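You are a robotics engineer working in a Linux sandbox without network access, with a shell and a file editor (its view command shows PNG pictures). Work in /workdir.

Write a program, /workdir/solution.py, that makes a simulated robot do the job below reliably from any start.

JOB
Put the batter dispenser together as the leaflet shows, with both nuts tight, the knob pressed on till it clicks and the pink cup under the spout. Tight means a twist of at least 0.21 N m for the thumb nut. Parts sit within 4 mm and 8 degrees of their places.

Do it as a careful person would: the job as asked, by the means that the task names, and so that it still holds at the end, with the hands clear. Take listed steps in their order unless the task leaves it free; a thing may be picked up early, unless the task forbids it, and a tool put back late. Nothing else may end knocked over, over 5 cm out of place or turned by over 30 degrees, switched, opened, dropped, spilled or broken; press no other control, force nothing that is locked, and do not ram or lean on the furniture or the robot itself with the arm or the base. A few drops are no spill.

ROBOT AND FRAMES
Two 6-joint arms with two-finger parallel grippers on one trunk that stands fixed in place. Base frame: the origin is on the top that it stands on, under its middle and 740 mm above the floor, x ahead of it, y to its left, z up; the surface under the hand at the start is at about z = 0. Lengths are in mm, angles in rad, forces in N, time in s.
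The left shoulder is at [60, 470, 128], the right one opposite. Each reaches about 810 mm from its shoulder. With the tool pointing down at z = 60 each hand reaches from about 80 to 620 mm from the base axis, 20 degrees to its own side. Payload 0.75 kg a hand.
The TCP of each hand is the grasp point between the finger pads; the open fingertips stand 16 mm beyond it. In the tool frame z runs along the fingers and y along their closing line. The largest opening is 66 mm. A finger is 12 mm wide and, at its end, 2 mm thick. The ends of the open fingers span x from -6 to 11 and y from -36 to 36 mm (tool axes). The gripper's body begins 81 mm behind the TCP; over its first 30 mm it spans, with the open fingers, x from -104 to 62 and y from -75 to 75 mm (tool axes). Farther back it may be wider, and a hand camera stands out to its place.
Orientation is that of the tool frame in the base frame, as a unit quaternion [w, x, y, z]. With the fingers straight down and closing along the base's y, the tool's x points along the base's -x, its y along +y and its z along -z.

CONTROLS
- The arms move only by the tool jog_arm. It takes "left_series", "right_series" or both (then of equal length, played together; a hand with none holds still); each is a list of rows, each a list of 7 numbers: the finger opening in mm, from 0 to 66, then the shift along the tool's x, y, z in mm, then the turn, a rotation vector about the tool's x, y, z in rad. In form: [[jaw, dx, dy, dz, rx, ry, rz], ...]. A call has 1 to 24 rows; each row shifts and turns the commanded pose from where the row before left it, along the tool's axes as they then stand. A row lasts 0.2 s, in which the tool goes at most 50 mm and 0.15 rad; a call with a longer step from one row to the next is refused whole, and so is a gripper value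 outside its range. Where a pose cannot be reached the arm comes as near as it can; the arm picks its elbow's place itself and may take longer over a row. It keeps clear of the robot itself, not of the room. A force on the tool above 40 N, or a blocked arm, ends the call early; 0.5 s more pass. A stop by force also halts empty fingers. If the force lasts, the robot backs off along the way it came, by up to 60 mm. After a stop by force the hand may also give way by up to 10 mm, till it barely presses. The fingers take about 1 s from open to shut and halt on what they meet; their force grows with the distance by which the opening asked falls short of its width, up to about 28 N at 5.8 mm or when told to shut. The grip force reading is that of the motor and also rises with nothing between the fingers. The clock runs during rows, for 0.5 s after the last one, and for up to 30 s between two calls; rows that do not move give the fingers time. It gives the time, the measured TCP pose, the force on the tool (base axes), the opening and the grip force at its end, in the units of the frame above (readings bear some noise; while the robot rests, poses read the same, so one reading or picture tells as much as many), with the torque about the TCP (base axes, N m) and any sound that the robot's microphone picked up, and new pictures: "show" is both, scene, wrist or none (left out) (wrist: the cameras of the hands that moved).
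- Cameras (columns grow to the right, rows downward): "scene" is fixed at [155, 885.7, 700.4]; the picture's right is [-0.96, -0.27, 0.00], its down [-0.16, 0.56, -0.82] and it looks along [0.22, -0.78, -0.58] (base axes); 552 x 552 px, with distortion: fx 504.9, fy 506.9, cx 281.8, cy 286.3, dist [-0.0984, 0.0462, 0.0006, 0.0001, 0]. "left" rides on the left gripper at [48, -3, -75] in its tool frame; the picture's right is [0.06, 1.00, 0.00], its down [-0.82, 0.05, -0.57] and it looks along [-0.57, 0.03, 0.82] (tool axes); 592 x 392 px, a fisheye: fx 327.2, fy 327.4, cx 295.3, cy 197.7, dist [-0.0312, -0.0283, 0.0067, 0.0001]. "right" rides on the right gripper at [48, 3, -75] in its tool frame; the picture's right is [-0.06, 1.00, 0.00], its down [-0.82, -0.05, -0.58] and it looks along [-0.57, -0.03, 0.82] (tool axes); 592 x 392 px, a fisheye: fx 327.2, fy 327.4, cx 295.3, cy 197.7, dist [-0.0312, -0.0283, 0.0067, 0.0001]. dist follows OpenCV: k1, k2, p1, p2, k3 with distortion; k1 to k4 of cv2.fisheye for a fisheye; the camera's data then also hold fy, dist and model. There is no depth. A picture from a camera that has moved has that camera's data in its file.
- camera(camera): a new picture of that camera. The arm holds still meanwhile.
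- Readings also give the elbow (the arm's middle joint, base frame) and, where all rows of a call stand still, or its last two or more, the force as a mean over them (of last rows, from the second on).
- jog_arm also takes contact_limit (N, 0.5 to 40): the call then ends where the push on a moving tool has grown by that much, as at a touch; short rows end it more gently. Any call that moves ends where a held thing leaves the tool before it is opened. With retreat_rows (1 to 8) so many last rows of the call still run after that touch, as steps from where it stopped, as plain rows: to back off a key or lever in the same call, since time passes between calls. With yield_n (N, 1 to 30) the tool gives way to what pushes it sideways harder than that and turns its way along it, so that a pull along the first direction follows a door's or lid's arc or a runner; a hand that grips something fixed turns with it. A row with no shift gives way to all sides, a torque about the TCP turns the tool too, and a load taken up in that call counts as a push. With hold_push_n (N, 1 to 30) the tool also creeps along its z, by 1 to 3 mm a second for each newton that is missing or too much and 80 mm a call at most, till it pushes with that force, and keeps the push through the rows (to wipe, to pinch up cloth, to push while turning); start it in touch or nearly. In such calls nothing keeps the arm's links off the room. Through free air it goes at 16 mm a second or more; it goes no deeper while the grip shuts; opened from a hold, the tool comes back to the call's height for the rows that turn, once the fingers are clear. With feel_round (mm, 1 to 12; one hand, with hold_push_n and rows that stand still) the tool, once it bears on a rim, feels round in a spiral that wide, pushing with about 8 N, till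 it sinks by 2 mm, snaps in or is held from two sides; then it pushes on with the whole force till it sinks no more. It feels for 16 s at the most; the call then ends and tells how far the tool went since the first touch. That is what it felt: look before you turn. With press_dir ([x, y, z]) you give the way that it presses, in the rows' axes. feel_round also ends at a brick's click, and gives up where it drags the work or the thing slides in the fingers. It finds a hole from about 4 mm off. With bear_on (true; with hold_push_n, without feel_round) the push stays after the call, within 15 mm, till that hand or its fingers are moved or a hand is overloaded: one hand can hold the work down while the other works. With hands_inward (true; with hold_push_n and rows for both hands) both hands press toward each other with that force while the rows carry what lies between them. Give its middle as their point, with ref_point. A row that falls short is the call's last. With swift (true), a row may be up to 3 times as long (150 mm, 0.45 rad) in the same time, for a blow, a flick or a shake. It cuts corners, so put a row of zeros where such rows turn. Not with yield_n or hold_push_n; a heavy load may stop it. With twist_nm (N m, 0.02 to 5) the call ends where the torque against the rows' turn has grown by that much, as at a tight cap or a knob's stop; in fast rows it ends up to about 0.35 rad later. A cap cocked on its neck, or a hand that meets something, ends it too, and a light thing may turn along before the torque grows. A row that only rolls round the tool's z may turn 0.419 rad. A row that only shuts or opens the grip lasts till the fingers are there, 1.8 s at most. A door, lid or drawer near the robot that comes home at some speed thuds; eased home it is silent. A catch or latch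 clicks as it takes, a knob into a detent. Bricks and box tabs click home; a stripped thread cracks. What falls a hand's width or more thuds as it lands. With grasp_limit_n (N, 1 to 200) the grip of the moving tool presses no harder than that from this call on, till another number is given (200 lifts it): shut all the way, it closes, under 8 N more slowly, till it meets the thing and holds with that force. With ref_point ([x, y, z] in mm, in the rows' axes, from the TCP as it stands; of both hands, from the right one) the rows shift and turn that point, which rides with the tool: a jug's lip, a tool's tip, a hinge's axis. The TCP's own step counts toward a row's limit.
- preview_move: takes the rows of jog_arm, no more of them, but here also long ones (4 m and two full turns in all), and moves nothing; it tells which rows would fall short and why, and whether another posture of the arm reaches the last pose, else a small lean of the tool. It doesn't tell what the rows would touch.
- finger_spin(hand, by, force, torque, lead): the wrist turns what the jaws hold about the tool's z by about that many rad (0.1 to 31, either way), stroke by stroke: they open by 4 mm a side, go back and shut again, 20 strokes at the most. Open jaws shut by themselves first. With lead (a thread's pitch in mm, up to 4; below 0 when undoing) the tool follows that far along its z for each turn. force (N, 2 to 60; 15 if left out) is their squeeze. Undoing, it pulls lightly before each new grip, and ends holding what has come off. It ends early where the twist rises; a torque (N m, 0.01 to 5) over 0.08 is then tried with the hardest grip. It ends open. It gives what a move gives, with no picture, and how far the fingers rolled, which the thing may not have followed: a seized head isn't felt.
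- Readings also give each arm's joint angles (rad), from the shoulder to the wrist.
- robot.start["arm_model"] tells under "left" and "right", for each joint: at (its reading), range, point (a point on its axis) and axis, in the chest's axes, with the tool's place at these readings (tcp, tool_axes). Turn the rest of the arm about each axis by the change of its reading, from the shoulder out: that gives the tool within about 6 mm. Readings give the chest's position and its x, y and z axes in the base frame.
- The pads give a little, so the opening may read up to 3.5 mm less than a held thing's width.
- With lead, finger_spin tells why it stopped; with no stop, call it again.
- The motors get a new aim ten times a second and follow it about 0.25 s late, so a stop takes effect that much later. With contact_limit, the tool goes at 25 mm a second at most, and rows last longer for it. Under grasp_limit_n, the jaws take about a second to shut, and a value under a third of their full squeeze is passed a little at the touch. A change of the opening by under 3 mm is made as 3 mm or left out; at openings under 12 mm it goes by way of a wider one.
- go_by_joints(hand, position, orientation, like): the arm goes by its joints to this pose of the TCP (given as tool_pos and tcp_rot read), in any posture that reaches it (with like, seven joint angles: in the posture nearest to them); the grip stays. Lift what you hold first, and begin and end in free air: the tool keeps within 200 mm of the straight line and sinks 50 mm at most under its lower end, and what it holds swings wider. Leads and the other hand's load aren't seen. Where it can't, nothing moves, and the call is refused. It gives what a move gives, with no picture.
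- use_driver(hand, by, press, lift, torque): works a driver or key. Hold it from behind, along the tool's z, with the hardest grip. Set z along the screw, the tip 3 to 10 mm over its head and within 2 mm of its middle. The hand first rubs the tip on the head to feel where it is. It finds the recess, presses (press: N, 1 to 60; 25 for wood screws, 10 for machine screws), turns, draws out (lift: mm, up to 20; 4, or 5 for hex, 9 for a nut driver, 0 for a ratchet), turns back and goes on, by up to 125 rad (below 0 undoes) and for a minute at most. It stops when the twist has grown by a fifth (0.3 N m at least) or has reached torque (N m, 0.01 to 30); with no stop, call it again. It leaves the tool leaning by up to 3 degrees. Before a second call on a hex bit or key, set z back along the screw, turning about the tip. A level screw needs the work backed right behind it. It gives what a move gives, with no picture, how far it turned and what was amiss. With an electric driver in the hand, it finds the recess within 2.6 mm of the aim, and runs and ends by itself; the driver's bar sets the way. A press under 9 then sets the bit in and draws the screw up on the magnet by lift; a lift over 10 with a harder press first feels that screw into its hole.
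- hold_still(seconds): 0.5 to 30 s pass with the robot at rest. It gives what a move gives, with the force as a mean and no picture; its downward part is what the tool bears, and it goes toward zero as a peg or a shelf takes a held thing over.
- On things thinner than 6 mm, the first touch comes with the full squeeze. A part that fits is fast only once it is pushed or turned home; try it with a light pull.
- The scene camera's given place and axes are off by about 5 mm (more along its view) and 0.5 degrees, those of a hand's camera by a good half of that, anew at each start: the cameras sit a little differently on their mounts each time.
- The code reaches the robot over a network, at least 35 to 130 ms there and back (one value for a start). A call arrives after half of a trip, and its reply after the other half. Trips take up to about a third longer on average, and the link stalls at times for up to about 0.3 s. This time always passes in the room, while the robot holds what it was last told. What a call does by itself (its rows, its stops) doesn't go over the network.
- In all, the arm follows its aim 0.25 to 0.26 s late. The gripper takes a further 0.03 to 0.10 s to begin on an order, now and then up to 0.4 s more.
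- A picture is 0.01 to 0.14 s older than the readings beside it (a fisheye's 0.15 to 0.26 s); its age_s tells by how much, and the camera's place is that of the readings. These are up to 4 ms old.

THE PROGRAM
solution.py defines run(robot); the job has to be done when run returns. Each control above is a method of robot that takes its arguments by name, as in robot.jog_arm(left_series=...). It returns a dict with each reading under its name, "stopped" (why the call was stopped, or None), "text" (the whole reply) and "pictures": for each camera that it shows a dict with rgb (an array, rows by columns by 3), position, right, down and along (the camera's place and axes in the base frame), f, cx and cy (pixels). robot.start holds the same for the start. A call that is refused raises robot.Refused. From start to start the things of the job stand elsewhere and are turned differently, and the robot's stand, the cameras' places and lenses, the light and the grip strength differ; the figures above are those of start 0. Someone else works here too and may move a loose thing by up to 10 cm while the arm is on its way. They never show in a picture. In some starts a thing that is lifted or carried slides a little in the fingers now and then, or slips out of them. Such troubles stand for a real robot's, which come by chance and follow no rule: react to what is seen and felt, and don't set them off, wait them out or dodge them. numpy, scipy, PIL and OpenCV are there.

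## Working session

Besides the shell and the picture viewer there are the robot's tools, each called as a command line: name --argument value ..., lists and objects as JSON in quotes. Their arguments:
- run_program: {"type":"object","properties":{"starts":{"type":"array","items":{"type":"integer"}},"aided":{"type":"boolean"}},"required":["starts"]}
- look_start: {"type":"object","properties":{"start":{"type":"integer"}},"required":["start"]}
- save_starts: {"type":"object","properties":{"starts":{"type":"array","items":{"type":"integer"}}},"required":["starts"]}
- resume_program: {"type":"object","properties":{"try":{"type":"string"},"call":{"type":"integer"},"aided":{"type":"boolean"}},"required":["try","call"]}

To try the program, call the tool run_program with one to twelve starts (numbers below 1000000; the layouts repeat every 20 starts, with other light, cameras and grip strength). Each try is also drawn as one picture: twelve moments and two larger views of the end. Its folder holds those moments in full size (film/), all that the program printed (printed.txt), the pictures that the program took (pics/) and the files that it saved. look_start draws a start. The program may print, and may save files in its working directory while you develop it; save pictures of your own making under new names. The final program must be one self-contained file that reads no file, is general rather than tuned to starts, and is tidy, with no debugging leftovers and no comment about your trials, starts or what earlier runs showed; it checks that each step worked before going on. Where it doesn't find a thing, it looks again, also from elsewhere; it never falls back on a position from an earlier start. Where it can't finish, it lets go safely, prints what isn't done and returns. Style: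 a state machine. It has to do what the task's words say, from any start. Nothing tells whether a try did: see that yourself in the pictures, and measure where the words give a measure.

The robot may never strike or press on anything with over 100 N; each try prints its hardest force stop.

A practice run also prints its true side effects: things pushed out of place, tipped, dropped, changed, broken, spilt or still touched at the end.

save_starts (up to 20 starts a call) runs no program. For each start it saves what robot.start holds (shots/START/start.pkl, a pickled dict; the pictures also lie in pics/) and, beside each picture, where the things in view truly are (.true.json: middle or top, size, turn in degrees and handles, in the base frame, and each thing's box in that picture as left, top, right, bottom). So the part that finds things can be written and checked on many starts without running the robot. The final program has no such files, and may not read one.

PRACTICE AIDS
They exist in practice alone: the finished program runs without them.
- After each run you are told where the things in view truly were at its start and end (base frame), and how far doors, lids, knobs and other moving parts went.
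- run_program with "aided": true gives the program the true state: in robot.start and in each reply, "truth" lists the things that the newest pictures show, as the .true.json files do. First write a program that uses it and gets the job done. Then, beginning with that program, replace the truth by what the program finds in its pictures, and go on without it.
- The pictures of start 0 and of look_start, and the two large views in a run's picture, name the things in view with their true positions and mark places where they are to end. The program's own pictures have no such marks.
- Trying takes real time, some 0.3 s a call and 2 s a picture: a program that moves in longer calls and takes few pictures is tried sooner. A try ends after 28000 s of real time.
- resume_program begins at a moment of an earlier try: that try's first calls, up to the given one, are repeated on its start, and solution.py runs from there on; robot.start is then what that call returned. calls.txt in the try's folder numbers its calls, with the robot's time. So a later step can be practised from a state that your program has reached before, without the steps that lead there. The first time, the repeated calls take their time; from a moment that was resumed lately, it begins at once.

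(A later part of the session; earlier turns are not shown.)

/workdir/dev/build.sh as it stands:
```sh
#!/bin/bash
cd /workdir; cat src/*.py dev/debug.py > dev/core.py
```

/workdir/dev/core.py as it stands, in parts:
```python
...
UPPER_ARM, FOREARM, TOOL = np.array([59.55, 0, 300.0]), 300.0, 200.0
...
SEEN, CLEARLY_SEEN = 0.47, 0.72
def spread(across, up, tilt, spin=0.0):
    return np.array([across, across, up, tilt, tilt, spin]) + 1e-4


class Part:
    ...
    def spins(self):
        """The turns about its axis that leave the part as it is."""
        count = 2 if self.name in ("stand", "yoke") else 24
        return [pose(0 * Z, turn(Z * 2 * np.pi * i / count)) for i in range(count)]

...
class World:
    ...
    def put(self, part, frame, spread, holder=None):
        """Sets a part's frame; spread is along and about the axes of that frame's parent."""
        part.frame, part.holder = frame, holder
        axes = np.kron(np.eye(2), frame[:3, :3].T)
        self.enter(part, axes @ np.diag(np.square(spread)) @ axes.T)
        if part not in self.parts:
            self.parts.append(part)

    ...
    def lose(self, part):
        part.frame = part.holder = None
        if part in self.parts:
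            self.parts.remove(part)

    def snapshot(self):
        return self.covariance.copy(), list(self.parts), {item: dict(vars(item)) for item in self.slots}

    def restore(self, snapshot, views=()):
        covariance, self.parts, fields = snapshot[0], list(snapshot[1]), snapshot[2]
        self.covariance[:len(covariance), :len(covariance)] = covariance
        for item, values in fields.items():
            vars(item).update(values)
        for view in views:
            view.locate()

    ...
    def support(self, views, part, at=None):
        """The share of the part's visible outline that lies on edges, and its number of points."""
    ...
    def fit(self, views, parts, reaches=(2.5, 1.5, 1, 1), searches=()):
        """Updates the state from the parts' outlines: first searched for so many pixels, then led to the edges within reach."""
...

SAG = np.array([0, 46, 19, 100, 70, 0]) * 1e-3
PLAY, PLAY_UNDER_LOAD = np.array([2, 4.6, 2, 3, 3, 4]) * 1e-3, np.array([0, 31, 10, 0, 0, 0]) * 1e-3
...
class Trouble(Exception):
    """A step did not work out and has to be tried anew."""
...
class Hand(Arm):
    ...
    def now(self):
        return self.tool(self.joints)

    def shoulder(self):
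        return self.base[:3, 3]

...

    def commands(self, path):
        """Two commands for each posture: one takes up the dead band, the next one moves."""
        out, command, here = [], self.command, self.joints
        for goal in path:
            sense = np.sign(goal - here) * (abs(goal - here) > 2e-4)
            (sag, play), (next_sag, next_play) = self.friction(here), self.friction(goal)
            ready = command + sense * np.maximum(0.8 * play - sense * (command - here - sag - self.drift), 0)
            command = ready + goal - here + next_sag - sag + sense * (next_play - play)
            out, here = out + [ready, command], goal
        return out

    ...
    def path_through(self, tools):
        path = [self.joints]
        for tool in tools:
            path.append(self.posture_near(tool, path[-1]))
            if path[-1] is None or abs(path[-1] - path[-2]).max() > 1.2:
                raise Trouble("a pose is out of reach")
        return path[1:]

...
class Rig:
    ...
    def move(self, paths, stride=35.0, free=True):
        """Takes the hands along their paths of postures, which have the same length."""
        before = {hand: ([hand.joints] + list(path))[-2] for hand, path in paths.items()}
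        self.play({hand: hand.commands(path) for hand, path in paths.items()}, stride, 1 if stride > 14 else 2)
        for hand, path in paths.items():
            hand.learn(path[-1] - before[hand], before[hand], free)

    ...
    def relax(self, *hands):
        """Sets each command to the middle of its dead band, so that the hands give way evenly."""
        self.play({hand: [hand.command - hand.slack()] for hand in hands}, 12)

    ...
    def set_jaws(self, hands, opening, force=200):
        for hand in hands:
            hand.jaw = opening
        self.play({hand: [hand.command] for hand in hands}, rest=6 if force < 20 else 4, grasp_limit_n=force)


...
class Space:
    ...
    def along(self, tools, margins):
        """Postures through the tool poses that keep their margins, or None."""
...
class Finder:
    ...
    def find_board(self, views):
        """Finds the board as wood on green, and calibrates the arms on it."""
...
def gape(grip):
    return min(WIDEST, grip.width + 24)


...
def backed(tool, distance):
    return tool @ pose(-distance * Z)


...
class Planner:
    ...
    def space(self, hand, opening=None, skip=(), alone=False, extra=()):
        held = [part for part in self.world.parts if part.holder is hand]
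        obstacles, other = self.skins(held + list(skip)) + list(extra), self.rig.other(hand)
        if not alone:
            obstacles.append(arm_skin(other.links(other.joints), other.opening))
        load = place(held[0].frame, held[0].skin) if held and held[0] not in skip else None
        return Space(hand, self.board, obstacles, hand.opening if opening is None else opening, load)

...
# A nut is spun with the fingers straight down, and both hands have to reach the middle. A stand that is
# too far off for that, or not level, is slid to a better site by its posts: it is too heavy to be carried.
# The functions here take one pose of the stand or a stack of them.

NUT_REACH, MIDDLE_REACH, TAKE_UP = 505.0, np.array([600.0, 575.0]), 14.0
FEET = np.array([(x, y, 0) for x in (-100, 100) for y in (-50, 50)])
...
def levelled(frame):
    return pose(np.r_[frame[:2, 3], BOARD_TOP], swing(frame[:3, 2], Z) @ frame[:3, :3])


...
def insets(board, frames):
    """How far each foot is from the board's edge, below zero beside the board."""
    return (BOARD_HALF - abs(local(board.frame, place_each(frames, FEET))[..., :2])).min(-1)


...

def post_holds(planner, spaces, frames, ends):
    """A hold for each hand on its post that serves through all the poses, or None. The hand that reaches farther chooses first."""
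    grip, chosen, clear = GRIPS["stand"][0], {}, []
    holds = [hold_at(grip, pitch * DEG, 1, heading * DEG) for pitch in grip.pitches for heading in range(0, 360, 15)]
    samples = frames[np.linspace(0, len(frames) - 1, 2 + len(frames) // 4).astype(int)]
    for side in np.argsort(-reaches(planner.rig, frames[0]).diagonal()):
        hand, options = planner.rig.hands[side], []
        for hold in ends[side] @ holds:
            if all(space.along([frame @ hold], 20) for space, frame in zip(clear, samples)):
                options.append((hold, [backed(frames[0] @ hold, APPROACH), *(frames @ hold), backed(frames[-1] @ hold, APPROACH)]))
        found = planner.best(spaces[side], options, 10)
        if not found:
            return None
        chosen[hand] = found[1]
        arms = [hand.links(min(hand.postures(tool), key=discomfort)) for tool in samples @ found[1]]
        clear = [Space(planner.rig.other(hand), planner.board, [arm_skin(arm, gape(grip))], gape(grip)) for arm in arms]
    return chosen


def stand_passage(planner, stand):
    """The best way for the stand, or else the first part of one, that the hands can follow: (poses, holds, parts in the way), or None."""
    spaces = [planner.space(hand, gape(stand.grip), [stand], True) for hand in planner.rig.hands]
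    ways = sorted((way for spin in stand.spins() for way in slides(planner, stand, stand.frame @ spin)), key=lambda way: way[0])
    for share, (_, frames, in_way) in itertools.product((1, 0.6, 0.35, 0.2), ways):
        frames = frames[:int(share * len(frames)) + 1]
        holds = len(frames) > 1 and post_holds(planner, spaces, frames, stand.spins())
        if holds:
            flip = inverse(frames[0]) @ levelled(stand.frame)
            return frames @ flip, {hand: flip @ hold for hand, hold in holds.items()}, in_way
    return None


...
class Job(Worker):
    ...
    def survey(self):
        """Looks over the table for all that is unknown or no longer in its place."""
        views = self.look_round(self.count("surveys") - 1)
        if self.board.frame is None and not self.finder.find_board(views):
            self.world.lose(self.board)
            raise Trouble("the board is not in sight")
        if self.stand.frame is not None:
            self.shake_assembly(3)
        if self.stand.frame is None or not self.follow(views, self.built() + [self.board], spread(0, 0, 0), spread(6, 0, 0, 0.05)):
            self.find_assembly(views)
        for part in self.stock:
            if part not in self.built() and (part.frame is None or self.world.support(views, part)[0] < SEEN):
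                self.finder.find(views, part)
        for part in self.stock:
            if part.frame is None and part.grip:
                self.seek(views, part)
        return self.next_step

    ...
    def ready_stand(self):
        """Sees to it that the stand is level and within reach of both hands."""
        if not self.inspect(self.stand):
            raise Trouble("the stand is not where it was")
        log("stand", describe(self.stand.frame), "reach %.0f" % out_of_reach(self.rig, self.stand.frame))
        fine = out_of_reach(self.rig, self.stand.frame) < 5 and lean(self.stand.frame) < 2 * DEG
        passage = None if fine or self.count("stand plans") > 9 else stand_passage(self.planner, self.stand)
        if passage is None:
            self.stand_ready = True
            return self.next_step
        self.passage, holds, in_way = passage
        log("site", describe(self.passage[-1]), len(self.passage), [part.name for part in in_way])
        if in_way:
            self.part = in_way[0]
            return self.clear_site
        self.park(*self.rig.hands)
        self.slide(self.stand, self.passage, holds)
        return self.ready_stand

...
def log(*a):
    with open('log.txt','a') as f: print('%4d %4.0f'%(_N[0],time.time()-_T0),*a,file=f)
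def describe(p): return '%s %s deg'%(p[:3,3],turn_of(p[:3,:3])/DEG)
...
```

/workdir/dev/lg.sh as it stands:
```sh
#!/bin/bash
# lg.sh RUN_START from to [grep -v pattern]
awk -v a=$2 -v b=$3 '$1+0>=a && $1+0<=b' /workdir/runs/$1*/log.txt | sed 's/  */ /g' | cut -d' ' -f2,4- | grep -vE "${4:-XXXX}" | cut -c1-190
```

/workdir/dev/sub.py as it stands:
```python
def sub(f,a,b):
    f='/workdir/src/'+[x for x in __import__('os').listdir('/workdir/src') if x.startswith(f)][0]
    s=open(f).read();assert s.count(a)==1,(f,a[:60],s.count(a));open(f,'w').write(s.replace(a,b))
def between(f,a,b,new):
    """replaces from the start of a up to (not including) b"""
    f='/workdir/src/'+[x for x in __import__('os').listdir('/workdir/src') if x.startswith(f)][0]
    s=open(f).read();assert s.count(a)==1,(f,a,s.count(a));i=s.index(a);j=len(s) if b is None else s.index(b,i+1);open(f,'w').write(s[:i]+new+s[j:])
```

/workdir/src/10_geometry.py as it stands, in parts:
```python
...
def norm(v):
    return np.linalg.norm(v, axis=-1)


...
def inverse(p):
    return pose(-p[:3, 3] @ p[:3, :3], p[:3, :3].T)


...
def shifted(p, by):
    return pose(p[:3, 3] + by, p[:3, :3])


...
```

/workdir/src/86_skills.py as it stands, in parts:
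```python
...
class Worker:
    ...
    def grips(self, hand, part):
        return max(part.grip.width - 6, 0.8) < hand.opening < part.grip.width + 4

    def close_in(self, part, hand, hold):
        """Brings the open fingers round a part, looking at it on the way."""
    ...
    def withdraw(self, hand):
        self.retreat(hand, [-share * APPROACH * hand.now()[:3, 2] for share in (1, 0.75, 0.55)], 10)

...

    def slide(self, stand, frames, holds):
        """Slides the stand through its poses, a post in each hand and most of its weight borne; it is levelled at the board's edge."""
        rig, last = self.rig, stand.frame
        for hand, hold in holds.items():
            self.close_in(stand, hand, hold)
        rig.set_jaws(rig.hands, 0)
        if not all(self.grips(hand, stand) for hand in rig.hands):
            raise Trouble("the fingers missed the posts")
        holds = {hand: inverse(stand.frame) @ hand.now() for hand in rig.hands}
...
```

```bash
cd /workdir; cat src/78_finder.py; sed -n 1,205p src/60_world.py
```

```text
# ----------------------------------------------------------------------------- finding

def table_grid(step):
    xs, ys = np.arange(60, 760, step), np.arange(-560, 560, step)
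    return np.stack(np.meshgrid(xs, ys, [0.0], indexing="ij"), -1)[:, :, 0]


def colour_share(masks, colour, points):
    """In what share of the views, each within its mask, a point has the colour; near views count for more."""
    hits, total = np.zeros(points.shape[:-1]), np.zeros(points.shape[:-1])
    for view, mask in masks.items():
        pixels = view.project(points)
        weight = sample(mask, pixels) * (250 / norm(points - view.eye).clip(250)) ** 2
        hits += weight * sample(view.tints[colour], pixels) / 255
        total += weight
    return hits / (total + 0.15)


def attitudes(part):
    """The rotations in which a part is looked for."""
    if part.name == "leaflet":
        return [turn(Z * yaw * DEG) @ turn(Y * LEAFLET_LEAN) for yaw in range(-30, 31, 5)]
    if part.name in ("stand", "yoke"):
        return [turn(Z * yaw * DEG) for yaw in range(0, 180, 5)]
    tilts = dict(funnel=(0, 66, 75, 180), rod=(0, 84, 96), spring=(0, 90), lid=(0, 17, 150, 180)).get(part.name, (0, 22, 48, 75, 100, 135, 180))
    return [turn(Z * heading) @ turn(Y * tilt * DEG) for tilt in tilts
            for heading in np.linspace(0, 2 * np.pi, 1 + int((14 + part.reach / 4) * np.sin(tilt * DEG)), endpoint=False)]


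class Finder:
    """Finds parts by their colour, then by their outline, in several views at once."""

    def __init__(self, world, board):
        self.world, self.board, self.dice = world, board, np.random.default_rng(0)

    def find_board(self, views):
        """Finds the board as wood on green, and calibrates the arms on it."""
        grid, masks, options = table_grid(8), {view: view.free for view in views}, []
        wood = (colour_share(masks, "wood", grid) - colour_share(masks, "green", grid)).astype(np.float32)
        offsets = np.stack(np.meshgrid(*[np.arange(-480, 481, 8)] * 2, [0], indexing="ij"), -1)[:, :, 0]
        for yaw in np.arange(-45, 46, 2) * DEG:
            beyond = (abs(offsets @ turn(Z * yaw))[..., :2] - BOARD_HALF).max(-1)
            merit = cv2.filter2D(wood, -1, -np.sign(beyond) * (abs(beyond) < 48), borderType=cv2.BORDER_CONSTANT)
            options.append((merit.max(), pose(grid.reshape(-1, 3)[merit.argmax()], turn(Z * yaw))))
        self.world.put(self.board, max(options, key=lambda option: option[0])[1], spread(15, 0.2, 0.0005, 0.04))
        self.world.fit(views, [self.board], (24, 16, 10, 6, 4, 3, 2, 1.5, 1))
        return self.world.support(views, self.board)[0] > 0.5

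    def floor(self, points):
        """The height of what a thing at these points would lie on."""
        height = BOARD_TOP * (abs(local(self.board.frame, points)[..., :2]) < BOARD_HALF).all(-1)
        for part in self.world.parts:
            if part.name == "stand":
                on_plate = (abs(local(part.frame, points)[..., :2]) < PLATE_HALF).all(-1)
                height = np.where(on_plate, part.frame[2, 3] + PLATE_TOP, height)
        return height

    def unexplained(self, view, colour):
        """The mask of a view without the known things that might have this colour."""
        mask, clouds = view.free.copy(), list(FIXTURES)
        for part in self.world.parts:
            if colour in ("steel", "glint", "black", "pale") or COLOURS.get(part.name) in (colour, "pink") or part.name == "leaflet":
                flat = part is self.board or (part.name == "stand" and colour != "steel")
                clouds += [place(part.pose_at(view.joints), solid.skin(8)) for solid in part.solids[flat:]]
        for cloud in clouds:
            cloud = cloud[local(view.pose, cloud)[:, 2] > 0]
            if len(cloud) > 2:
                cv2.fillConvexPoly(mask, cv2.convexHull(view.project(cloud).round().astype(np.int32)), 0)
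        return cv2.erode(mask, np.ones((7, 7), np.uint8))

    def spots(self, views, part, count):
        """Places on the table that have the part's colour and that nothing known explains."""
        step = np.clip(part.reach / 8, 3, 8)
        grid = table_grid(step)
        heights = dict(leaflet=(50,), stand=(22,), funnel=(45, 100), rod=(8, 39), spring=(7, 14)).get(part.name, (part.middle[2],))
        masks, merit = {view: self.unexplained(view, COLOURS[part.name]) for view in views}, 0
        x, y, _ = local(self.board.frame, grid).transpose(2, 0, 1)
        for height in heights:
            share = colour_share(masks, COLOURS[part.name], grid + Z * (self.floor(grid)[..., None] + height)) * (x < 330) * (abs(y) < 430)
            blur = min(part.reach, 100 if part.name != "rod" else 12) / 3 / step
            merit = np.maximum(merit, cv2.GaussianBlur(share, (0, 0), blur) - 0.5 * cv2.GaussianBlur(share, (0, 0), 3 * blur))
        peaks = (merit == cv2.dilate(merit, np.ones((7, 7), np.uint8))) & (merit > max(0.04, 0.3 * merit.max()))
        return sorted(zip(merit[peaks], grid[peaks]), key=lambda peak: -peak[0])[:count]

    def merits(self, views, part, frame, motions, blur):
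        """How well the part's outline matches, to about blur mm, after each of some small motions (4 x 4) of the frame."""
        edges, total = 0, 1e-6
        for view in views:
            points, tangents = part.outline(frame, view.eye, max(part.reach / 12, 3) / 300)
            if len(points) > 8:
                zoom = max(np.round(800 / norm(view.eye - points.mean(0))) / 2, 1)
                pixels = view.project(points @ motions[:, :3, :3].transpose(0, 2, 1) + motions[:, None, :3, 3])
                edges += view.agreement(pixels, view.normals(points, tangents)[1], blur * zoom, part.name == "spring").sum(1) * zoom ** 0.5
                total += 0.7 * sample(view.free, pixels).sum(1) + 0.3 * len(points)
        return edges / total + np.zeros(len(motions))

    def polish(self, views, part, frame, doubt):
        """Climbs to the nearest pose that matches well: (merit, frame)."""
        for blur, share in ((3, 1.0), (2, 0.6), (1.5, 0.4), (1, 0.25), (1, 0.15)):
            steps, middle = self.dice.normal(0, share * doubt, (120, 6)), place(frame, part.middle)
            steps[0] = 0
            motions = np.tile(np.eye(4), (len(steps), 1, 1))
            motions[:, :3, :3] = Rotation.from_rotvec(steps[:, 3:]).as_matrix()
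            motions[:, :3, 3] = steps[:, :3] + middle - motions[:, :3, :3] @ middle
            merits = self.merits(views, part, frame, motions, blur)
            frame = motions[merits.argmax()] @ frame
        return merits.max(), frame

    def poses_at(self, views, part, spot):
        """The likeliest poses of a part that lies near a spot: (merit, frame) each."""
        centre = spot + Z * (self.floor(spot) + min(part.middle[2], 50))
        views = [view for view in views if sample(view.free, view.project(centre[None]))[0] > 0] or views
        views = sorted(views, key=lambda view: norm(view.eye - centre))[:5]
        reach = dict(leaflet=160, funnel=40, rod=90, stand=75, yoke=40).get(part.name, 8)
        steps = np.linspace(-reach, reach, int(np.sqrt(reach) * 1.1) * 2 + 1)
        motions = np.array([pose((x, y, 0)) for x in steps for y in steps])
        found = []
        for rotation in attitudes(part):
            frame = pose(spot - rotation @ part.middle, rotation)
            skin = place(frame, part.skin)
            frame[2, 3] += (self.floor(skin) - skin[:, 2]).max()
            for rise in dict(yoke=(0, 12), stand=(0, -6)).get(part.name, (0,)):
                merits = self.merits(views, part, shifted(frame, rise * Z), motions, 3 if reach > 8 else 1.5)
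                found.append((merits.max() + 0.03 * (abs(rotation[2, 2]) > 0.99), shifted(motions[merits.argmax()] @ frame, rise * Z)))
        doubt = spread(steps[1] - steps[0], 3, 0, 0) + np.r_[0, 0, 0, np.full(3, min(5 / part.reach, 0.2))]
        found = sorted(found, key=lambda option: -option[0])
        return [self.polish(views, part, frame, doubt) for _, frame in found[:4]] + [option for option in found[:8] if abs(option[1][2, 2]) > 0.99][:1]

    def choose(self, views, part, guesses, searches=()):
        """Enters the part at the best of some (bonus, frame) guesses; returns its support, 0 if none fits."""
        fits, tilt = [], min(4 / part.reach, 0.15)
        for bonus, frame in guesses:
            saved = self.world.snapshot()
            self.world.put(part, frame, spread(3, 3, tilt, tilt))
            self.world.fit(views, [part], (2.5, 2, 1.5, 1, 1), searches)
            support, count = self.world.support(views, part)
            log("     ", part.name, "bonus %.2f support %.2f" % (bonus, support), count, place(part.frame, part.middle), "tilt %.0f" % (lean(part.frame) / DEG))
            if support > SEEN and count > 20:
                fits.append((support + bonus, support, self.world.snapshot()))
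            self.world.restore(saved, views)
            self.world.lose(part)
        if not fits:
            return 0.0
        _, support, snapshot = max(fits, key=lambda fit: fit[0])
        self.world.restore(snapshot, views)
        return support

    def find(self, views, part):
        """Enters the part where the views of the whole table show it; tells whether they do."""
        self.world.lose(part)
        found = []
        for tint, spot in self.spots(views, part, 3):
            if tint ** 2 * 0.3 > max([score for score, _ in found], default=0):
                found += [(merit * tint ** 2 / 2, frame) for merit, frame in self.poses_at(views, part, spot)]
        return self.choose(views, part, [guess for guess in sorted(found, key=lambda guess: -guess[0])[:5] if guess[0] > 0.015]) > 0

    def refind(self, views, part):
        """Enters the part anew from close views of the place where it was; tells whether they show it."""
        before, saved = part.frame, self.world.snapshot()
        if self.choose(views, part, [(0, before)], (10, 4)) < CLEARLY_SEEN:
            self.world.restore(saved, views)
            guesses = self.poses_at(views, part, part.centre() * [1, 1, 0])
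            self.choose(views, part, [(0, frame) for _, frame in guesses] + [(0, before)], (4,))
        return part.frame is not None
# ------------------------------------------------------------------------ the world

SEEN, CLEARLY_SEEN = 0.47, 0.72


def spread(across, up, tilt, spin=0.0):
    return np.array([across, across, up, tilt, tilt, spin]) + 1e-4


class Part:
    """A rigid thing. Its frame is given in the world, or in the tool of the arm that holds it."""

    def __init__(self, name):
        self.name, self.solids, self.grip = name, SOLIDS[name](), GRIPS.get(name, [None])[0]
        self.skin = np.vstack([solid.skin(5 if self.grip else 12) for solid in self.solids])
        self.middle = (self.skin.min(0) + self.skin.max(0)) / 2
        self.reach = norm(self.skin - self.middle).max()
        self.frame, self.holder = None, None

    def absorb(self, step):
        self.frame = nudged(self.frame @ pose(self.middle), step) @ pose(-self.middle)

    def pose_at(self, joints):
        return self.frame if self.holder is None else self.holder.tool(joints[self.holder]) @ self.frame

    def centre(self):
        return place(self.frame, self.middle)

    def spins(self):
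        """The turns about its axis that leave the part as it is."""
        count = 2 if self.name in ("stand", "yoke") else 24
        return [pose(0 * Z, turn(Z * 2 * np.pi * i / count)) for i in range(count)]

    def hides(self, at, points, eye):
        points, eye = local(at, points), local(at, eye)
        way = unit(points - eye)
        near = norm(np.cross(way, self.middle - eye)) < self.reach
        hidden = np.zeros(len(points), bool)
        if near.any():
            hidden[near] = np.any([solid.hides(points[near], eye) for solid in self.solids], 0)
        return hidden

    def outline(self, at, eye, spacing):
        """Points, spacing rad apart, and tangents of the outline that the part does not hide itself."""
        step = spacing * max(norm(local(at, eye) - self.middle), 60)
        points, tangents = joined([solid.outline(local(at, eye), step) for solid in self.solids])
        points, tangents = place(at, points), tangents @ at[:3, :3].T
        shown = ~self.hides(at, points, eye)
        return points[shown], tangents[shown]


class World:
    """Kalman filter over the arms' corrections, the scene camera and the parts' poses."""

    def __init__(self):
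        self.slots, self.covariance, self.parts = {}, np.zeros((0, 0)), []

    def enter(self, item, spread):
        """Gives an item of the state a fresh uncertainty, a vector of spreads or a covariance."""
        size = len(self.covariance)
        if item not in self.slots:
            self.slots[item] = np.arange(size, size + len(spread))
            self.covariance = np.pad(self.covariance, (0, len(spread)))
        self.covariance[self.slots[item]] = self.covariance[:, self.slots[item]] = 0
        self.loosen(item, spread)

    def loosen(self, item, spread):
        spread = np.asarray(spread, float)
        self.covariance[np.ix_(self.slots[item], self.slots[item])] += np.diag(spread ** 2) if spread.ndim == 1 else spread

    def loosen_together(self, parts, spread):
        """Allows for a common motion of some parts, about the first one's origin and along the world's axes."""
        motion = twists(pose(parts[0].frame[:3, 3])) * spread
        steps = np.vstack([twists(inverse(part.frame @ pose(part.middle))) @ motion for part in parts])
        slots = np.concatenate([self.slots[part] for part in parts])
        self.covariance[np.ix_(slots, slots)] += steps @ steps.T

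    def put(self, part, frame, spread, holder=None):
        """Sets a part's frame; spread is along and about the axes of that frame's parent."""
        part.frame, part.holder = frame, holder
        axes = np.kron(np.eye(2), frame[:3, :3].T)
        self.enter(part, axes @ np.diag(np.square(spread)) @ axes.T)
        if part not in self.parts:
            self.parts.append(part)

    def attach(self, part, base, offset, spread):
        """Sets a part at an offset from its base, sharing that one's uncertainty."""
        self.put(part, base.frame @ offset, spread)
        link = twists(inverse(part.frame @ pose(part.middle)) @ base.frame @ pose(base.middle))
        own, shared = self.slots[part], link @ self.covariance[self.slots[base]]
        self.covariance[own] += shared
        self.covariance[:, own] += shared.T
        self.loosen(part, shared[:, self.slots[base]] @ link.T)

    def lose(self, part):
        part.frame = part.holder = None
        if part in self.parts:
            self.parts.remove(part)

    def snapshot(self):
        return self.covariance.copy(), list(self.parts), {item: dict(vars(item)) for item in self.slots}

    def restore(self, snapshot, views=()):
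        covariance, self.parts, fields = snapshot[0], list(snapshot[1]), snapshot[2]
        self.covariance[:len(covariance), :len(covariance)] = covariance
        for item, values in fields.items():
            vars(item).update(values)
        for view in views:
            view.locate()

    def visible(self, view, part, at=None, spacing=3.0):
        """Points, pixels and normals of the part's outline, as far as nothing hides it."""
        points, tangents = part.outline(part.pose_at(view.joints) if at is None else at, view.eye, spacing / view.focal[0])
        pixels, normals = view.normals(points, tangents)
        shown = sample(view.free, pixels) > 0.99
        shown[shown] = self.in_sight(view.owner, view.eye, points[shown], part, view.joints, view.openings)
        return points[shown], pixels[shown], normals[shown]

    def in_sight(self, owner, eye, points, but, joints, openings):
        shown = np.ones(len(points), bool)
        for other in self.parts:
            if other is not but and shown.any():
                shown[shown] = ~other.hides(other.pose_at(joints), points[shown] + 3 * Z * (other.name == "board"), eye)
        for arm in joints:
            if arm is not owner and shown.any():
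                shown[shown] = ~arm_hides(arm.links(joints[arm]), openings[arm], points[shown], eye)
        return shown

    def motions(self, view, part):
        """Motion of the part against the camera, for each number of the state."""
        out = np.zeros((6, len(self.covariance)))
        out[:, self.slots[part]] = twists(part.pose_at(view.joints) @ pose(part.middle))
        if part.holder is not None:
            out[:, self.slots[part.holder]] = part.holder.sensitivity(view.joints[part.holder], False)
        if view.fisheye:
            out[:, self.slots[view.owner]] -= view.owner.sensitivity(view.joints[view.owner], True)
        else:
            out[:, self.slots[view.owner]] -= twists(view.owner.pose)
        return out

    def support(self, views, part, at=None):
        """The share of the part's visible outline that lies on edges, and its number of points."""
        found = []
        for view in views:
            _, pixels, normals = self.visible(view, part, at)
            if len(pixels):
                miss, strength = view.edges(pixels, normals, 1.0)
                found.extend((abs(miss) < 0.9) & (strength > 3))
        return np.mean(found) if found else 0.0, len(found)

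    def fit(self, views, parts, reaches=(2.5, 1.5, 1, 1), searches=()):
        """Updates the state from the parts' outlines: first searched for so many pixels, then led to the edges within reach."""
        items = [item for item in self.slots if not isinstance(item, Part) or item.frame is not None]
        size = len(self.covariance)
        prior = np.linalg.inv(self.covariance)
        shake_prior = np.diag(np.repeat([0.15, 0.0005], 3) ** -2.0)
        total, shakes = np.zeros(size), [np.zeros(6) for _ in views]
        for view in views:
            view.shake.pose = np.eye(4)
            view.locate()
        for reach, search in [(search / 2, search) for search in searches] + [(reach, 0) for reach in reaches]:
            terms = [self.edge_terms(view, parts, reach, search) for view in views]
            step, shake_steps = np.zeros(size), [np.zeros(6) for _ in views]
            for _ in range(3):
                information, pull, backs = prior.copy(), -prior @ total, []
                for rows, shake, shake_step in zip(terms, shakes, shake_steps):
                    both, push = np.zeros((size + 6, size + 6)), np.zeros(size + 6)
                    for slopes, motion, miss, weight in rows:
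                        rest = miss - slopes @ (motion @ np.r_[step, shake_step])
                        weight = weight / (1 + (rest / (0.6 * reach)) ** 2) ** (1 if search else 2)
                        both += motion.T @ (slopes.T @ (slopes * weight[:, None])) @ motion
                        push += motion.T @ (slopes.T @ (weight * miss))
                    ease = np.linalg.inv(both[size:, size:] + shake_prior)
                    link, own = both[:size, size:], push[size:] - shake_prior @ shake
                    information += both[:size, :size] - link @ ease @ link.T
                    pull += push[:size] - link @ ease @ own
                    backs.append((ease, link, own))
                step = np.linalg.solve(information, pull)
                shake_steps = [ease @ (own - link.T @ step) for ease, link, own in backs]
            total += step
            for item in items:
                item.absorb(step[self.slots[item]])
            for view, shake, shake_step in zip(views, shakes, shake_steps):
                shake += shake_step
                view.shake.absorb(shake_step)
                view.locate()
        covariance = np.linalg.inv(information)
        self.covariance = (covariance + covariance.T) / 2

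    def edge_terms(self, view, parts, reach, search):
        rows = []
        for part in parts:
            points, pixels, normals = self.visible(view, part)
            if len(points) < 8:
                continue
            if search:
                miss, weight = view.match(pixels, normals, search, part.name == "spring")
            else:
                miss, strength = view.edges(pixels, normals, reach)
                weight = strength / (strength + 8) / reach ** 2 / (1 + len(points) / 120)
            motion = np.c_[self.motions(view, part), -twists(view.pose)]
            rows.append((view.slopes(points, normals), motion, miss, weight))
        return rows
```

```bash
cd /workdir; python3 - <<'E'
exec(open('dev/sub.py').read())
s=open('src/86_skills.py').read()
a=s.index('    def slide(self')
s=s[:a]+'''    def carry(self, stand, frames, holds):
        """Takes the stand through its poses, a post in each hand. Where a shoulder cannot keep it lifted, that end is dragged."""
        rig, last = self.rig, stand.frame
        for hand, hold in holds.items():
            self.close_in(stand, hand, hold)
        rig.set_jaws(rig.hands, 0)
        if not all(self.grips(hand, stand) for hand in rig.hands):
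            raise Trouble("the fingers missed the posts")
        holds = {hand: inverse(stand.frame) @ hand.now() for hand in rig.hands}
        unloaded = {hand: hand.drift.copy() for hand in rig.hands}
        try:
            rig.move({hand: hand.path_through([shifted(hand.now(), TAKE_UP * Z)]) for hand in rig.hands}, 9)
            for frame, height in [(frame, CARRIED) for frame in (frames[0], *frames)] + [(frames[-1], -5)]:
                tools = {hand: frame @ inverse(last) @ hand.now() for hand in rig.hands}
                for hand, tool in tools.items():
                    tool[2, 3] = min((frame @ holds[hand])[2, 3] + height, hand.now()[2, 3] + hand.spare_lift())
                rig.move({hand: hand.path_through([tool]) for hand, tool in tools.items()}, 7)
                last, misses = frame, np.array([(hand.now() - frame @ hold)[:3, 3] for hand, hold in holds.items()])
                log("   slide", describe(last), insets(self.board, last), misses.ravel(), [hand.force for hand in rig.hands], np.array([(hand.command-hand.joints)[1]*1e3 for hand in rig.hands]))
                self.world.put(stand, shifted(frame, misses.mean(0) * [1, 1, 0]), spread(4, 1, 0.005, 0.03))
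                if norm(misses[:, :2]).max() > 18:
                    raise Trouble("the stand does not come along")
        finally:
            for hand in rig.hands:
                hand.drift = unloaded[hand]
            rig.relax(*rig.hands)
        log("   carried", [((hand.now() - last @ hold)[:3, 3], hand.force, hand.opening) for hand, hold in holds.items()])
        rig.set_jaws(rig.hands, gape(stand.grip))
        for hand in rig.hands:
            self.withdraw(hand)


'''
open('src/86_skills.py','w').write(s)
sub('90',"""        self.slide(self.stand, self.passage, holds)
        return self.ready_stand""","""        self.carry(self.stand, self.passage, holds)
        return self.survey""")
sub('90',"""        if self.board.frame is None and not self.finder.find_board(views):
            self.world.lose(self.board)
            raise Trouble("the board is not in sight")""","""        if not self.finder.find_board(views):
            raise Trouble("the board is not in sight")""")
sub('78',"""        self.world.put(self.board, max(options, key=lambda option: option[0])[1], spread(15, 0.2, 0.0005, 0.04))
        self.world.fit(views, [self.board], (24, 16, 10, 6, 4, 3, 2, 1.5, 1))
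        return self.world.support(views, self.board)[0] > 0.5
""","""        saved = self.world.snapshot()
        self.world.put(self.board, max(options, key=lambda option: option[0])[1], spread(15, 0.2, 0.0005, 0.04))
        self.world.fit(views, [self.board], (24, 16, 10, 6, 4, 3, 2, 1.5, 1))
        log("   board", describe(self.board.frame), self.world.support(views, self.board))
        if self.world.support(views, self.board)[0] < SEEN:
            self.world.lose(self.board)
            self.world.restore(saved, views)
        return self.board.frame is not None
""")
sub('70',"""    def commands(self, path):""","""    def spare_lift(self):
        \"\"\"How much higher the hand may be told to go before its shoulder lags too far.\"\"\"
        return (SHOULDER_LAG + self.command[1] - self.joints[1]) * norm((self.now()[:3, 3] - self.shoulder())[:2])

    def commands(self, path):""")
sub('70',"SAG = np.array([0, 46, 19, 100, 70, 0]) * 1e-3","SAG, SHOULDER_LAG = np.array([0, 46, 19, 100, 70, 0]) * 1e-3, 0.072")
sub('82',"NUT_REACH, MIDDLE_REACH, TAKE_UP = 505.0, np.array([600.0, 575.0]), 14.0","NUT_REACH, MIDDLE_REACH, WRIST_REACH, TAKE_UP, CARRIED = 505.0, np.array([600.0, 575.0]), 592.0, 12.0, 7.0")
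sub('82',"is slid to a better site by its posts: it is too heavy to be carried.","is taken to a better site by its posts.")
sub('82',"""def post_holds(planner, spaces, frames, ends):""","""def post_holds(planner, spaces, frames, ends):""")
sub('82',"""            if all(space.along([frame @ hold], 20) for space, frame in zip(clear, samples)):
""","""            within = norm(backed(frames @ hold, TOOL)[:, :3, 3] - hand.shoulder()).max() < WRIST_REACH
            if within and all(space.along([frame @ hold], 20) for space, frame in zip(clear, samples)):
""")
sub('82',"""        frames = frames[:int(share * len(frames)) + 1]
        holds = len(frames) > 1 and post_holds(planner, spaces, frames, stand.spins())
        if holds:
            flip = inverse(frames[0]) @ levelled(stand.frame)
            return""","""        frames, flip = frames[:int(share * len(frames)) + 1], inverse(frames[0]) @ levelled(stand.frame)
        holds = len(frames) > 1 and post_holds(planner, spaces, np.array([stand.frame @ flip, *frames]), stand.spins())
        if holds:
            return""")
E
grep -n "def shifted" -A4 src/10_geometry.py; grep -n "self.slide\|\.slide(" src/*.py
dev/build.sh; export OMP_NUM_THREADS=1; (time python3 /tmp/a.py 19,2,7,8,1 ) 2>&1 | tail -9 & (time python3 /tmp/a.py 9,12,13,3,4) 2>&1 | tail -9; wait
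```

```text
82:def shifted(p, by):
83-    return pose(p[:3, 3] + by, p[:3, :3])
84-
85-
86-def turned(p, rotation, about):
9 1s ['nut'] [25, 25] (273 -102 6|594) (273 -102 -4|578) (273 -102 -14|562) (258 -87 -24|530) (273 -72 -34|507) (258 -57 -44|479) (258 -42 -54|457) (258 -42 -64|454) (258 -57 -74|467) (273 -57 -84|477) (288 -57 -84|483)
12 1s [] [55, 35] (506 -11 3|723) (491 -11 13|699) (476 -11 23|674) (461 -11 33|647) (446 4 43|609) (431 19 53|572) (416 19 53|560) (401 19 53|549) (386 19 63|522) (371 19 73|496) (356 4 83|484)
13 1s ['nut'] [45, 25] (461 -129 4|679) (461 -114 -6|651) (461 -99 -16|625) (446 -84 -26|594) (446 -69 -36|579) (446 -69 -46|569) (446 -69 -56|568) (431 -69 -56|559) (416 -69 -56|551) (401 -69 -66|543) (386 -54 -76|527) (386 -39 -76|515) (371 -24 -76|494)
3 1s [] [25, 35] (384 63 162|612) (369 63 172|590) (354 63 -178|569) (354 63 -168|554) (354 48 -158|545) (339 33 -148|530) (324 18 -138|515) (324 18 -128|498) (324 18 -118|482)
4 1s ['cup', 'knob'] [25, 25] (463 39 88|577) (448 24 98|568) (448 9 98|558) (448 -6 98|548) (433 -6 98|537) (418 -6 98|526) (403 -6 98|515) (388 -6 98|505) (373 -6 98|495)

real	0m5.115s
user	0m4.960s
sys	0m0.100s
19 none 4.301445007324219
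2 1s ['cup'] [25, 25] (289 103 -2|593) (274 103 -2|590) (274 88 8|559) (259 88 18|541) (244 88 28|525) (259 88 38|516) (274 88 38|520) (289 88 48|516) (304 88 48|521) (319 88 48|527) (319 73 58|509) (334 58 58|502) (334 43 58|489) (334 28 58|487)
7 1s [] [25, 25] (241 17 11|516) (241 17 21|500) (241 17 31|484) (256 17 41|475) (256 17 51|459) (256 17 61|444) (256 17 71|433) (271 17 81|442) (286 17 81|449)
8 1s ['cup', 'knob'] [55, 35] (496 7 6|701) (481 7 16|676) (466 7 16|665) (451 7 26|639) (451 7 36|623) (451 7 46|607) (466 7 56|601) (466 7 66|585) (451 7 76|558) (436 7 66|562) (421 -8 66|562) (406 -8 76|536) (391 -8 76|526) (376 -8 76|516) (361 7 76|495)
1 1s ['nut', 'spring'] [45, 45] (514 -96 178|671) (514 -111 168|671) (529 -126 158|681) (529 -126 148|673) (529 -126 138|669) (529 -126 128|667) (514 -111 118|648) (499 -96 118|626) (484 -81 118|605) (469 -66 118|584) (454 -66 118|575) (439 -51 108|558) (424 -36 118|539) (409 -36 118|528) (394 -36 118|517) (379 -36 118|507) (364 -36 118|499)

real	0m9.236s
user	0m9.004s
sys	0m0.124s
```

```bash
cd /workdir; dev/lg.sh 034_start104 545 700 'XXXX' | cut -c1-170 | head -150
```

```text
547 funnel bonus 0.00 support 0.85 1297 [ 467.7 -298.5 80.8] tilt 0
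547 STATE assess the funnel in the yoke
547 STATE choose_grasp the funnel in the yoke
547 plan right 0.21 pitch 30 None
547 STATE pick the funnel in the yoke
550 follow funnel 5 0.8 409 [80.]
553 follow funnel 5 0.78 462 [78.]
559 grip opening 2.8
561 follow funnel 5 0.45 445 [45.]
561 follow funnel 24 0.73 452 [73.]
561 in hand [ 64. 45.3 112.9] [ 76.9 -131.9 -19.2] deg
561 STATE approach the funnel in the yoke
565 follow funnel 5 0.77 706 [ 76. 80. 100. 94.]
565 in hand [ 63.7 45. 113.5] [ 77. -132.1 -19.3] deg
566 lined up miss 1.29 [-0.8 -0.9 -1.2] [-1.6 0. -0.7] deg
566 STATE insert the funnel in the yoke
569 follow funnel 5 0.79 1008 [78. 80. 97. 97.]
569 in hand [ 63.8 45.3 113.7] [ 76.9 -132. -19.2] deg
574 lined up miss 0.48 [0.3 0.4 0.3] [-0.5 0. 0.1] deg
574 lower h 20.3 push 1.7 off [0.2 0.1] [ 2.5 4.6 -1. ]
575 lower h 16.2 push 1.4 off [-0.4 -1.5] [-1.2 -0.1 3.4]
576 lower h 12.8 push 1.6 off [-1.8 -1.7] [-2.4 -2.4 -1.6]
577 lower h 7.1 push 1.0 off [-2. -2.7] [-3.9 -5.6 -1.4]
578 lower h 4.8 push 2.2 off [-2.1 -3.4] [ -7.9 -10.6 -0.1]
579 lower h 2.8 push 3.2 off [-2.4 -3.8] [ -9. -14.3 -1.1]
580 lower h 2.2 push 5.8 off [ 1.5 -3.1] [ -9. -17.5 1.3]
581 lower h 2.0 push 8.6 off [ 2.9 -2.9] [ -8.8 -17.9 4.5]
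583 follow funnel 5 0.58 938 [43. 70. 54. 96.]
583 follow funnel 24 0.75 909 [76. 73. 99. 96.]
583 in hand [ 67.4 47.3 110.2] [ 76.4 -130.4 -18.8] deg
583 seating [5.3 3.4 3.8]
583 TROUBLE the funnel does not go on
583 STATE recover the funnel in the yoke
590 funnel bonus 0.00 support 0.12 674 [375.9 42.7 195.9] tilt 55
590 funnel bonus 0.00 support 0.13 701 [372.4 36.8 185.9] tilt 43
590 funnel bonus 0.00 support 0.14 902 [363.9 25.7 178.3] tilt 32
590 funnel bonus 0.00 support 0.15 942 [359.1 12.7 167.3] tilt 19
590 funnel bonus 0.00 support 0.21 843 [351.3 2.6 167.4] tilt 7
590 funnel bonus 0.00 support 0.78 897 [346.6 -3.3 167.4] tilt 6
590 funnel bonus 0.00 support 0.22 858 [343.1 -14.8 168.3] tilt 18
590 funnel bonus 0.00 support 0.19 767 [328.2 -23.8 176.7] tilt 29
590 funnel bonus 0.00 support 0.18 820 [322.5 -33.4 184.7] tilt 41
590 funnel bonus 0.00 support 0.15 768 [317.4 -38.6 193.7] tilt 55
590 funnel bonus 0.00 support 0.15 785 [314.6 -46. 202.1] tilt 66
590 funnel bonus 0.00 support 0.15 754 [323.2 -1.9 187.4] tilt 21
590 funnel bonus 0.00 support 0.19 908 [339.8 -1.6 172.4] tilt 11
590 funnel bonus 0.00 support 0.48 899 [348.7 -3.6 167.6] tilt 6
590 funnel bonus 0.00 support 0.11 862 [368.5 -10.9 158.7] tilt 19
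590 STATE approach the funnel in the yoke
594 follow funnel 5 0.64 752 [ 73. 49. 100. 92.]
594 follow funnel 24 0.66 750 [ 73. 55. 100. 92.]
594 in hand [ 67. 45.5 111.5] [ 76.2 -130.7 -20. ] deg
595 lined up miss 1.63 [-0.6 1.4 -1.3] [-0.8 2.1 -0.7] deg
595 STATE insert the funnel in the yoke
598 follow funnel 5 0.79 888 [80. 78. 90. 88.]
598 in hand [ 66.8 45.7 111.6] [ 76.2 -130.7 -19.8] deg
608 lined up miss 2.06 [-0.1 2. 0.3] [ 0.3 0.3 -0.5] deg
608 lower h 20.3 push -1.0 off [0.4 2. ] [ 3.3 5.4 -0.3]
609 lower h 19.3 push -0.5 off [-0. 1.7] [-3.6 -4.3 -1.7]
610 lower h 18.1 push 1.7 off [0.6 2.3] [-1.4 -1.6 -0.8]
611 lower h 16.6 push 3.9 off [-0.6 1. ] [-6.1 -7.6 -0.5]
612 lower h 16.4 push 7.0 off [-0.2 1.2] [-3.1 -6.1 5.6]
614 follow funnel 5 0.73 898 [75. 72. 87. 89.]
614 in hand [ 65.2 49. 111. ] [ 76.6 -130.2 -17.7] deg
614 seating [ 5. 17.7 2. ]
614 TROUBLE the funnel does not go on
614 STATE recover the funnel in the yoke
618 funnel bonus 0.00 support 0.06 748 [379.5 44.8 218.6] tilt 59
618 funnel bonus 0.00 support 0.11 818 [372.2 38. 207.9] tilt 49
618 funnel bonus 0.00 support 0.13 914 [367.4 28.1 196.8] tilt 36
618 funnel bonus 0.00 support 0.18 826 [363. 16.6 190.7] tilt 23
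618 funnel bonus 0.00 support 0.21 867 [356.4 9. 186.1] tilt 11
618 funnel bonus 0.00 support 0.78 904 [350. 0.8 184.9] tilt 1
618 funnel bonus 0.00 support 0.17 912 [346.4 -12.9 186. ] tilt 14
618 funnel bonus 0.00 support 0.16 835 [332.3 -19.4 191.1] tilt 25
618 funnel bonus 0.00 support 0.14 848 [327. -29.5 197.6] tilt 37
618 funnel bonus 0.00 support 0.13 741 [318. -40.3 206.1] tilt 47
618 funnel bonus 0.00 support 0.17 808 [315.5 -44.2 216.4] tilt 61
618 funnel bonus 0.00 support 0.18 908 [334.6 0.6 202. ] tilt 22
618 funnel bonus 0.00 support 0.21 905 [342.6 2.1 190.2] tilt 11
618 funnel bonus 0.00 support 0.40 909 [352.4 -0.1 185.5] tilt 2
618 funnel bonus 0.00 support 0.12 963 [372.2 -7.7 176.2] tilt 16
618 STATE approach the funnel in the yoke
622 follow funnel 5 0.74 764 [ 78. 68. 100. 96.]
622 in hand [ 64.7 46.6 112.5] [ 76.7 -131.2 -18.8] deg
623 lined up miss 2.25 [-0.4 -2.2 0.5] [-1.2 0.6 0.1] deg
623 STATE insert the funnel in the yoke
626 follow funnel 5 0.79 900 [81. 76. 97. 87.]
626 in hand [ 64.5 46.8 112.7] [ 76.7 -131.2 -18.7] deg
636 lined up miss 0.59 [-0.1 -0.5 0.6] [ 0.2 -0.5 0.4] deg
636 lower h 20.6 push -2.6 off [ 0. -0.4] [-2.9 -3.4 -2.7]
637 lower h 17.6 push -2.2 off [0.8 0.1] [-3. -4.3 -3.6]
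638 lower h 16.3 push 0.3 off [ 0.8 -0.1] [-4.8 -6.5 -2.3]
639 lower h 16.3 push 3.5 off [1.1 0.2] [-2.7 -4.5 4.5]
640 lower h 16.1 push 6.8 off [1. 0.3] [-3.8 -5.7 5.3]
641 lower h 16.0 push 10.1 off [0.5 0.7] [-5.1 -6.3 6.3]
643 follow funnel 5 0.79 890 [80. 79. 71. 91.]
643 in hand [ 63.8 48.4 112.3] [ 77. -131. -17.6] deg
643 seating [ 2.4 16.5 0.8]
643 STATE release the funnel in the yoke
645 STATE check the funnel in the yoke
647 TRUTH dispenser stand [344.0, -1.0, 103.0] -81.0 0 [12.0, 193.0]
647 TRUTH batter funnel [344.0, -1.0, 151.0] 26.0 0 [84.0, 219.0]
647 follow funnel 5 0.89 891 [ 89. 88. 100. 97.]
647 check funnel 0.88 [ 0.5 -0.1 0.1]
647 STATE step_done the funnel in the yoke
647 STATE next_step the funnel in the yoke
651 rod bonus 0.00 support 0.84 501 [ 467.7 -160.3 106.8] tilt 0
651 STATE assess the rod in the funnel
651 STATE choose_grasp the rod in the funnel
651 plan right 0.49 pitch 45 None
651 STATE pick the rod in the funnel
654 follow rod 5 0.87 144 [87.]
658 follow rod 5 0.87 146 [87.]
663 grip opening 6.7
665 follow rod 5 0.92 133 [92.]
665 in hand [120.7 0.2 122.7] [ 86. -111.9 -34.8] deg
665 STATE approach the rod in the funnel
669 follow rod 5 0.66 312 [76. 58. 0. 76. 0. 71.]
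669 follow rod 24 0.7 313 [79. 63. 0. 77. 0. 70.]
669 in hand [121. 0.2 120.9] [ 86. -111.9 -34.7] deg
670 lined up miss 2.26 [-1.3 -1.1 -3.7] [-2. 0.3 -0.1] deg
670 STATE insert the rod in the funnel
670 lower h 135.8 push 3.1 off [ 0. -0.] [-3.7 -6.8 -6.6]
671 lower h 132.4 push 7.8 off [0.1 0.2] [-0.9 -0.8 0.3]
672 lower h 128.3 push 6.3 off [0.8 1.7] [1.8 1.4 2.6]
673 lower h 126.0 push 12.0 off [-0.1 0.8] [-0.8 0.6 0.7]
675 follow rod 5 0.73 366 [79. 69. 0. 75. 0. 75.]
675 follow rod 24 0.73 367 [79. 70. 0. 76. 0. 74.]
675 in hand [121.3 0.2 120.8] [ 85.9 -111.7 -34.9] deg
675 seating [ 1.3 125.7 3.3]
675 TROUBLE the rod does not go on
675 STATE recover the rod in the funnel
679 rod bonus 0.00 support 0.23 433 [390.4 55.3 356.8] tilt 57
679 rod bonus 0.00 support 0.26 570 [378.1 49.6 344.3] tilt 45
679 rod bonus 0.00 support 0.29 585 [373.9 38.4 333.2] tilt 33
679 rod bonus 0.00 support 0.29 555 [365.6 25. 330.3] tilt 21
679 rod bonus 0.00 support 0.30 490 [358.3 15.4 326.7] tilt 9
679 rod bonus 0.00 support 0.73 419 [348.3 0.9 325.3] tilt 3
679 rod bonus 0.00 support 0.38 377 [342.9 -8.3 326.4] tilt 14
679 rod bonus 0.00 support 0.28 356 [330.2 -22.7 337.1] tilt 26
679 rod bonus 0.00 support 0.22 338 [321.2 -33.8 346.6] tilt 37
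679 rod bonus 0.00 support 0.16 352 [315. -43. 356.2] tilt 52
679 rod bonus 0.00 support 0.21 387 [311.6 -50.7 371.3] tilt 64
679 rod bonus 0.00 support 0.17 426 [332. 7.9 328.5] tilt 17
679 rod bonus 0.00 support 0.27 438 [342.2 6.4 323.9] tilt 8
679 rod bonus 0.00 support 0.45 425 [348.8 -0.9 323.3] tilt 7
679 rod bonus 0.00 support 0.24 414 [362.7 -12.6 328. ] tilt 17
679 STATE approach the rod in the funnel
683 follow rod 5 0.7 345 [78. 64. 0. 79. 0. 95.]
```

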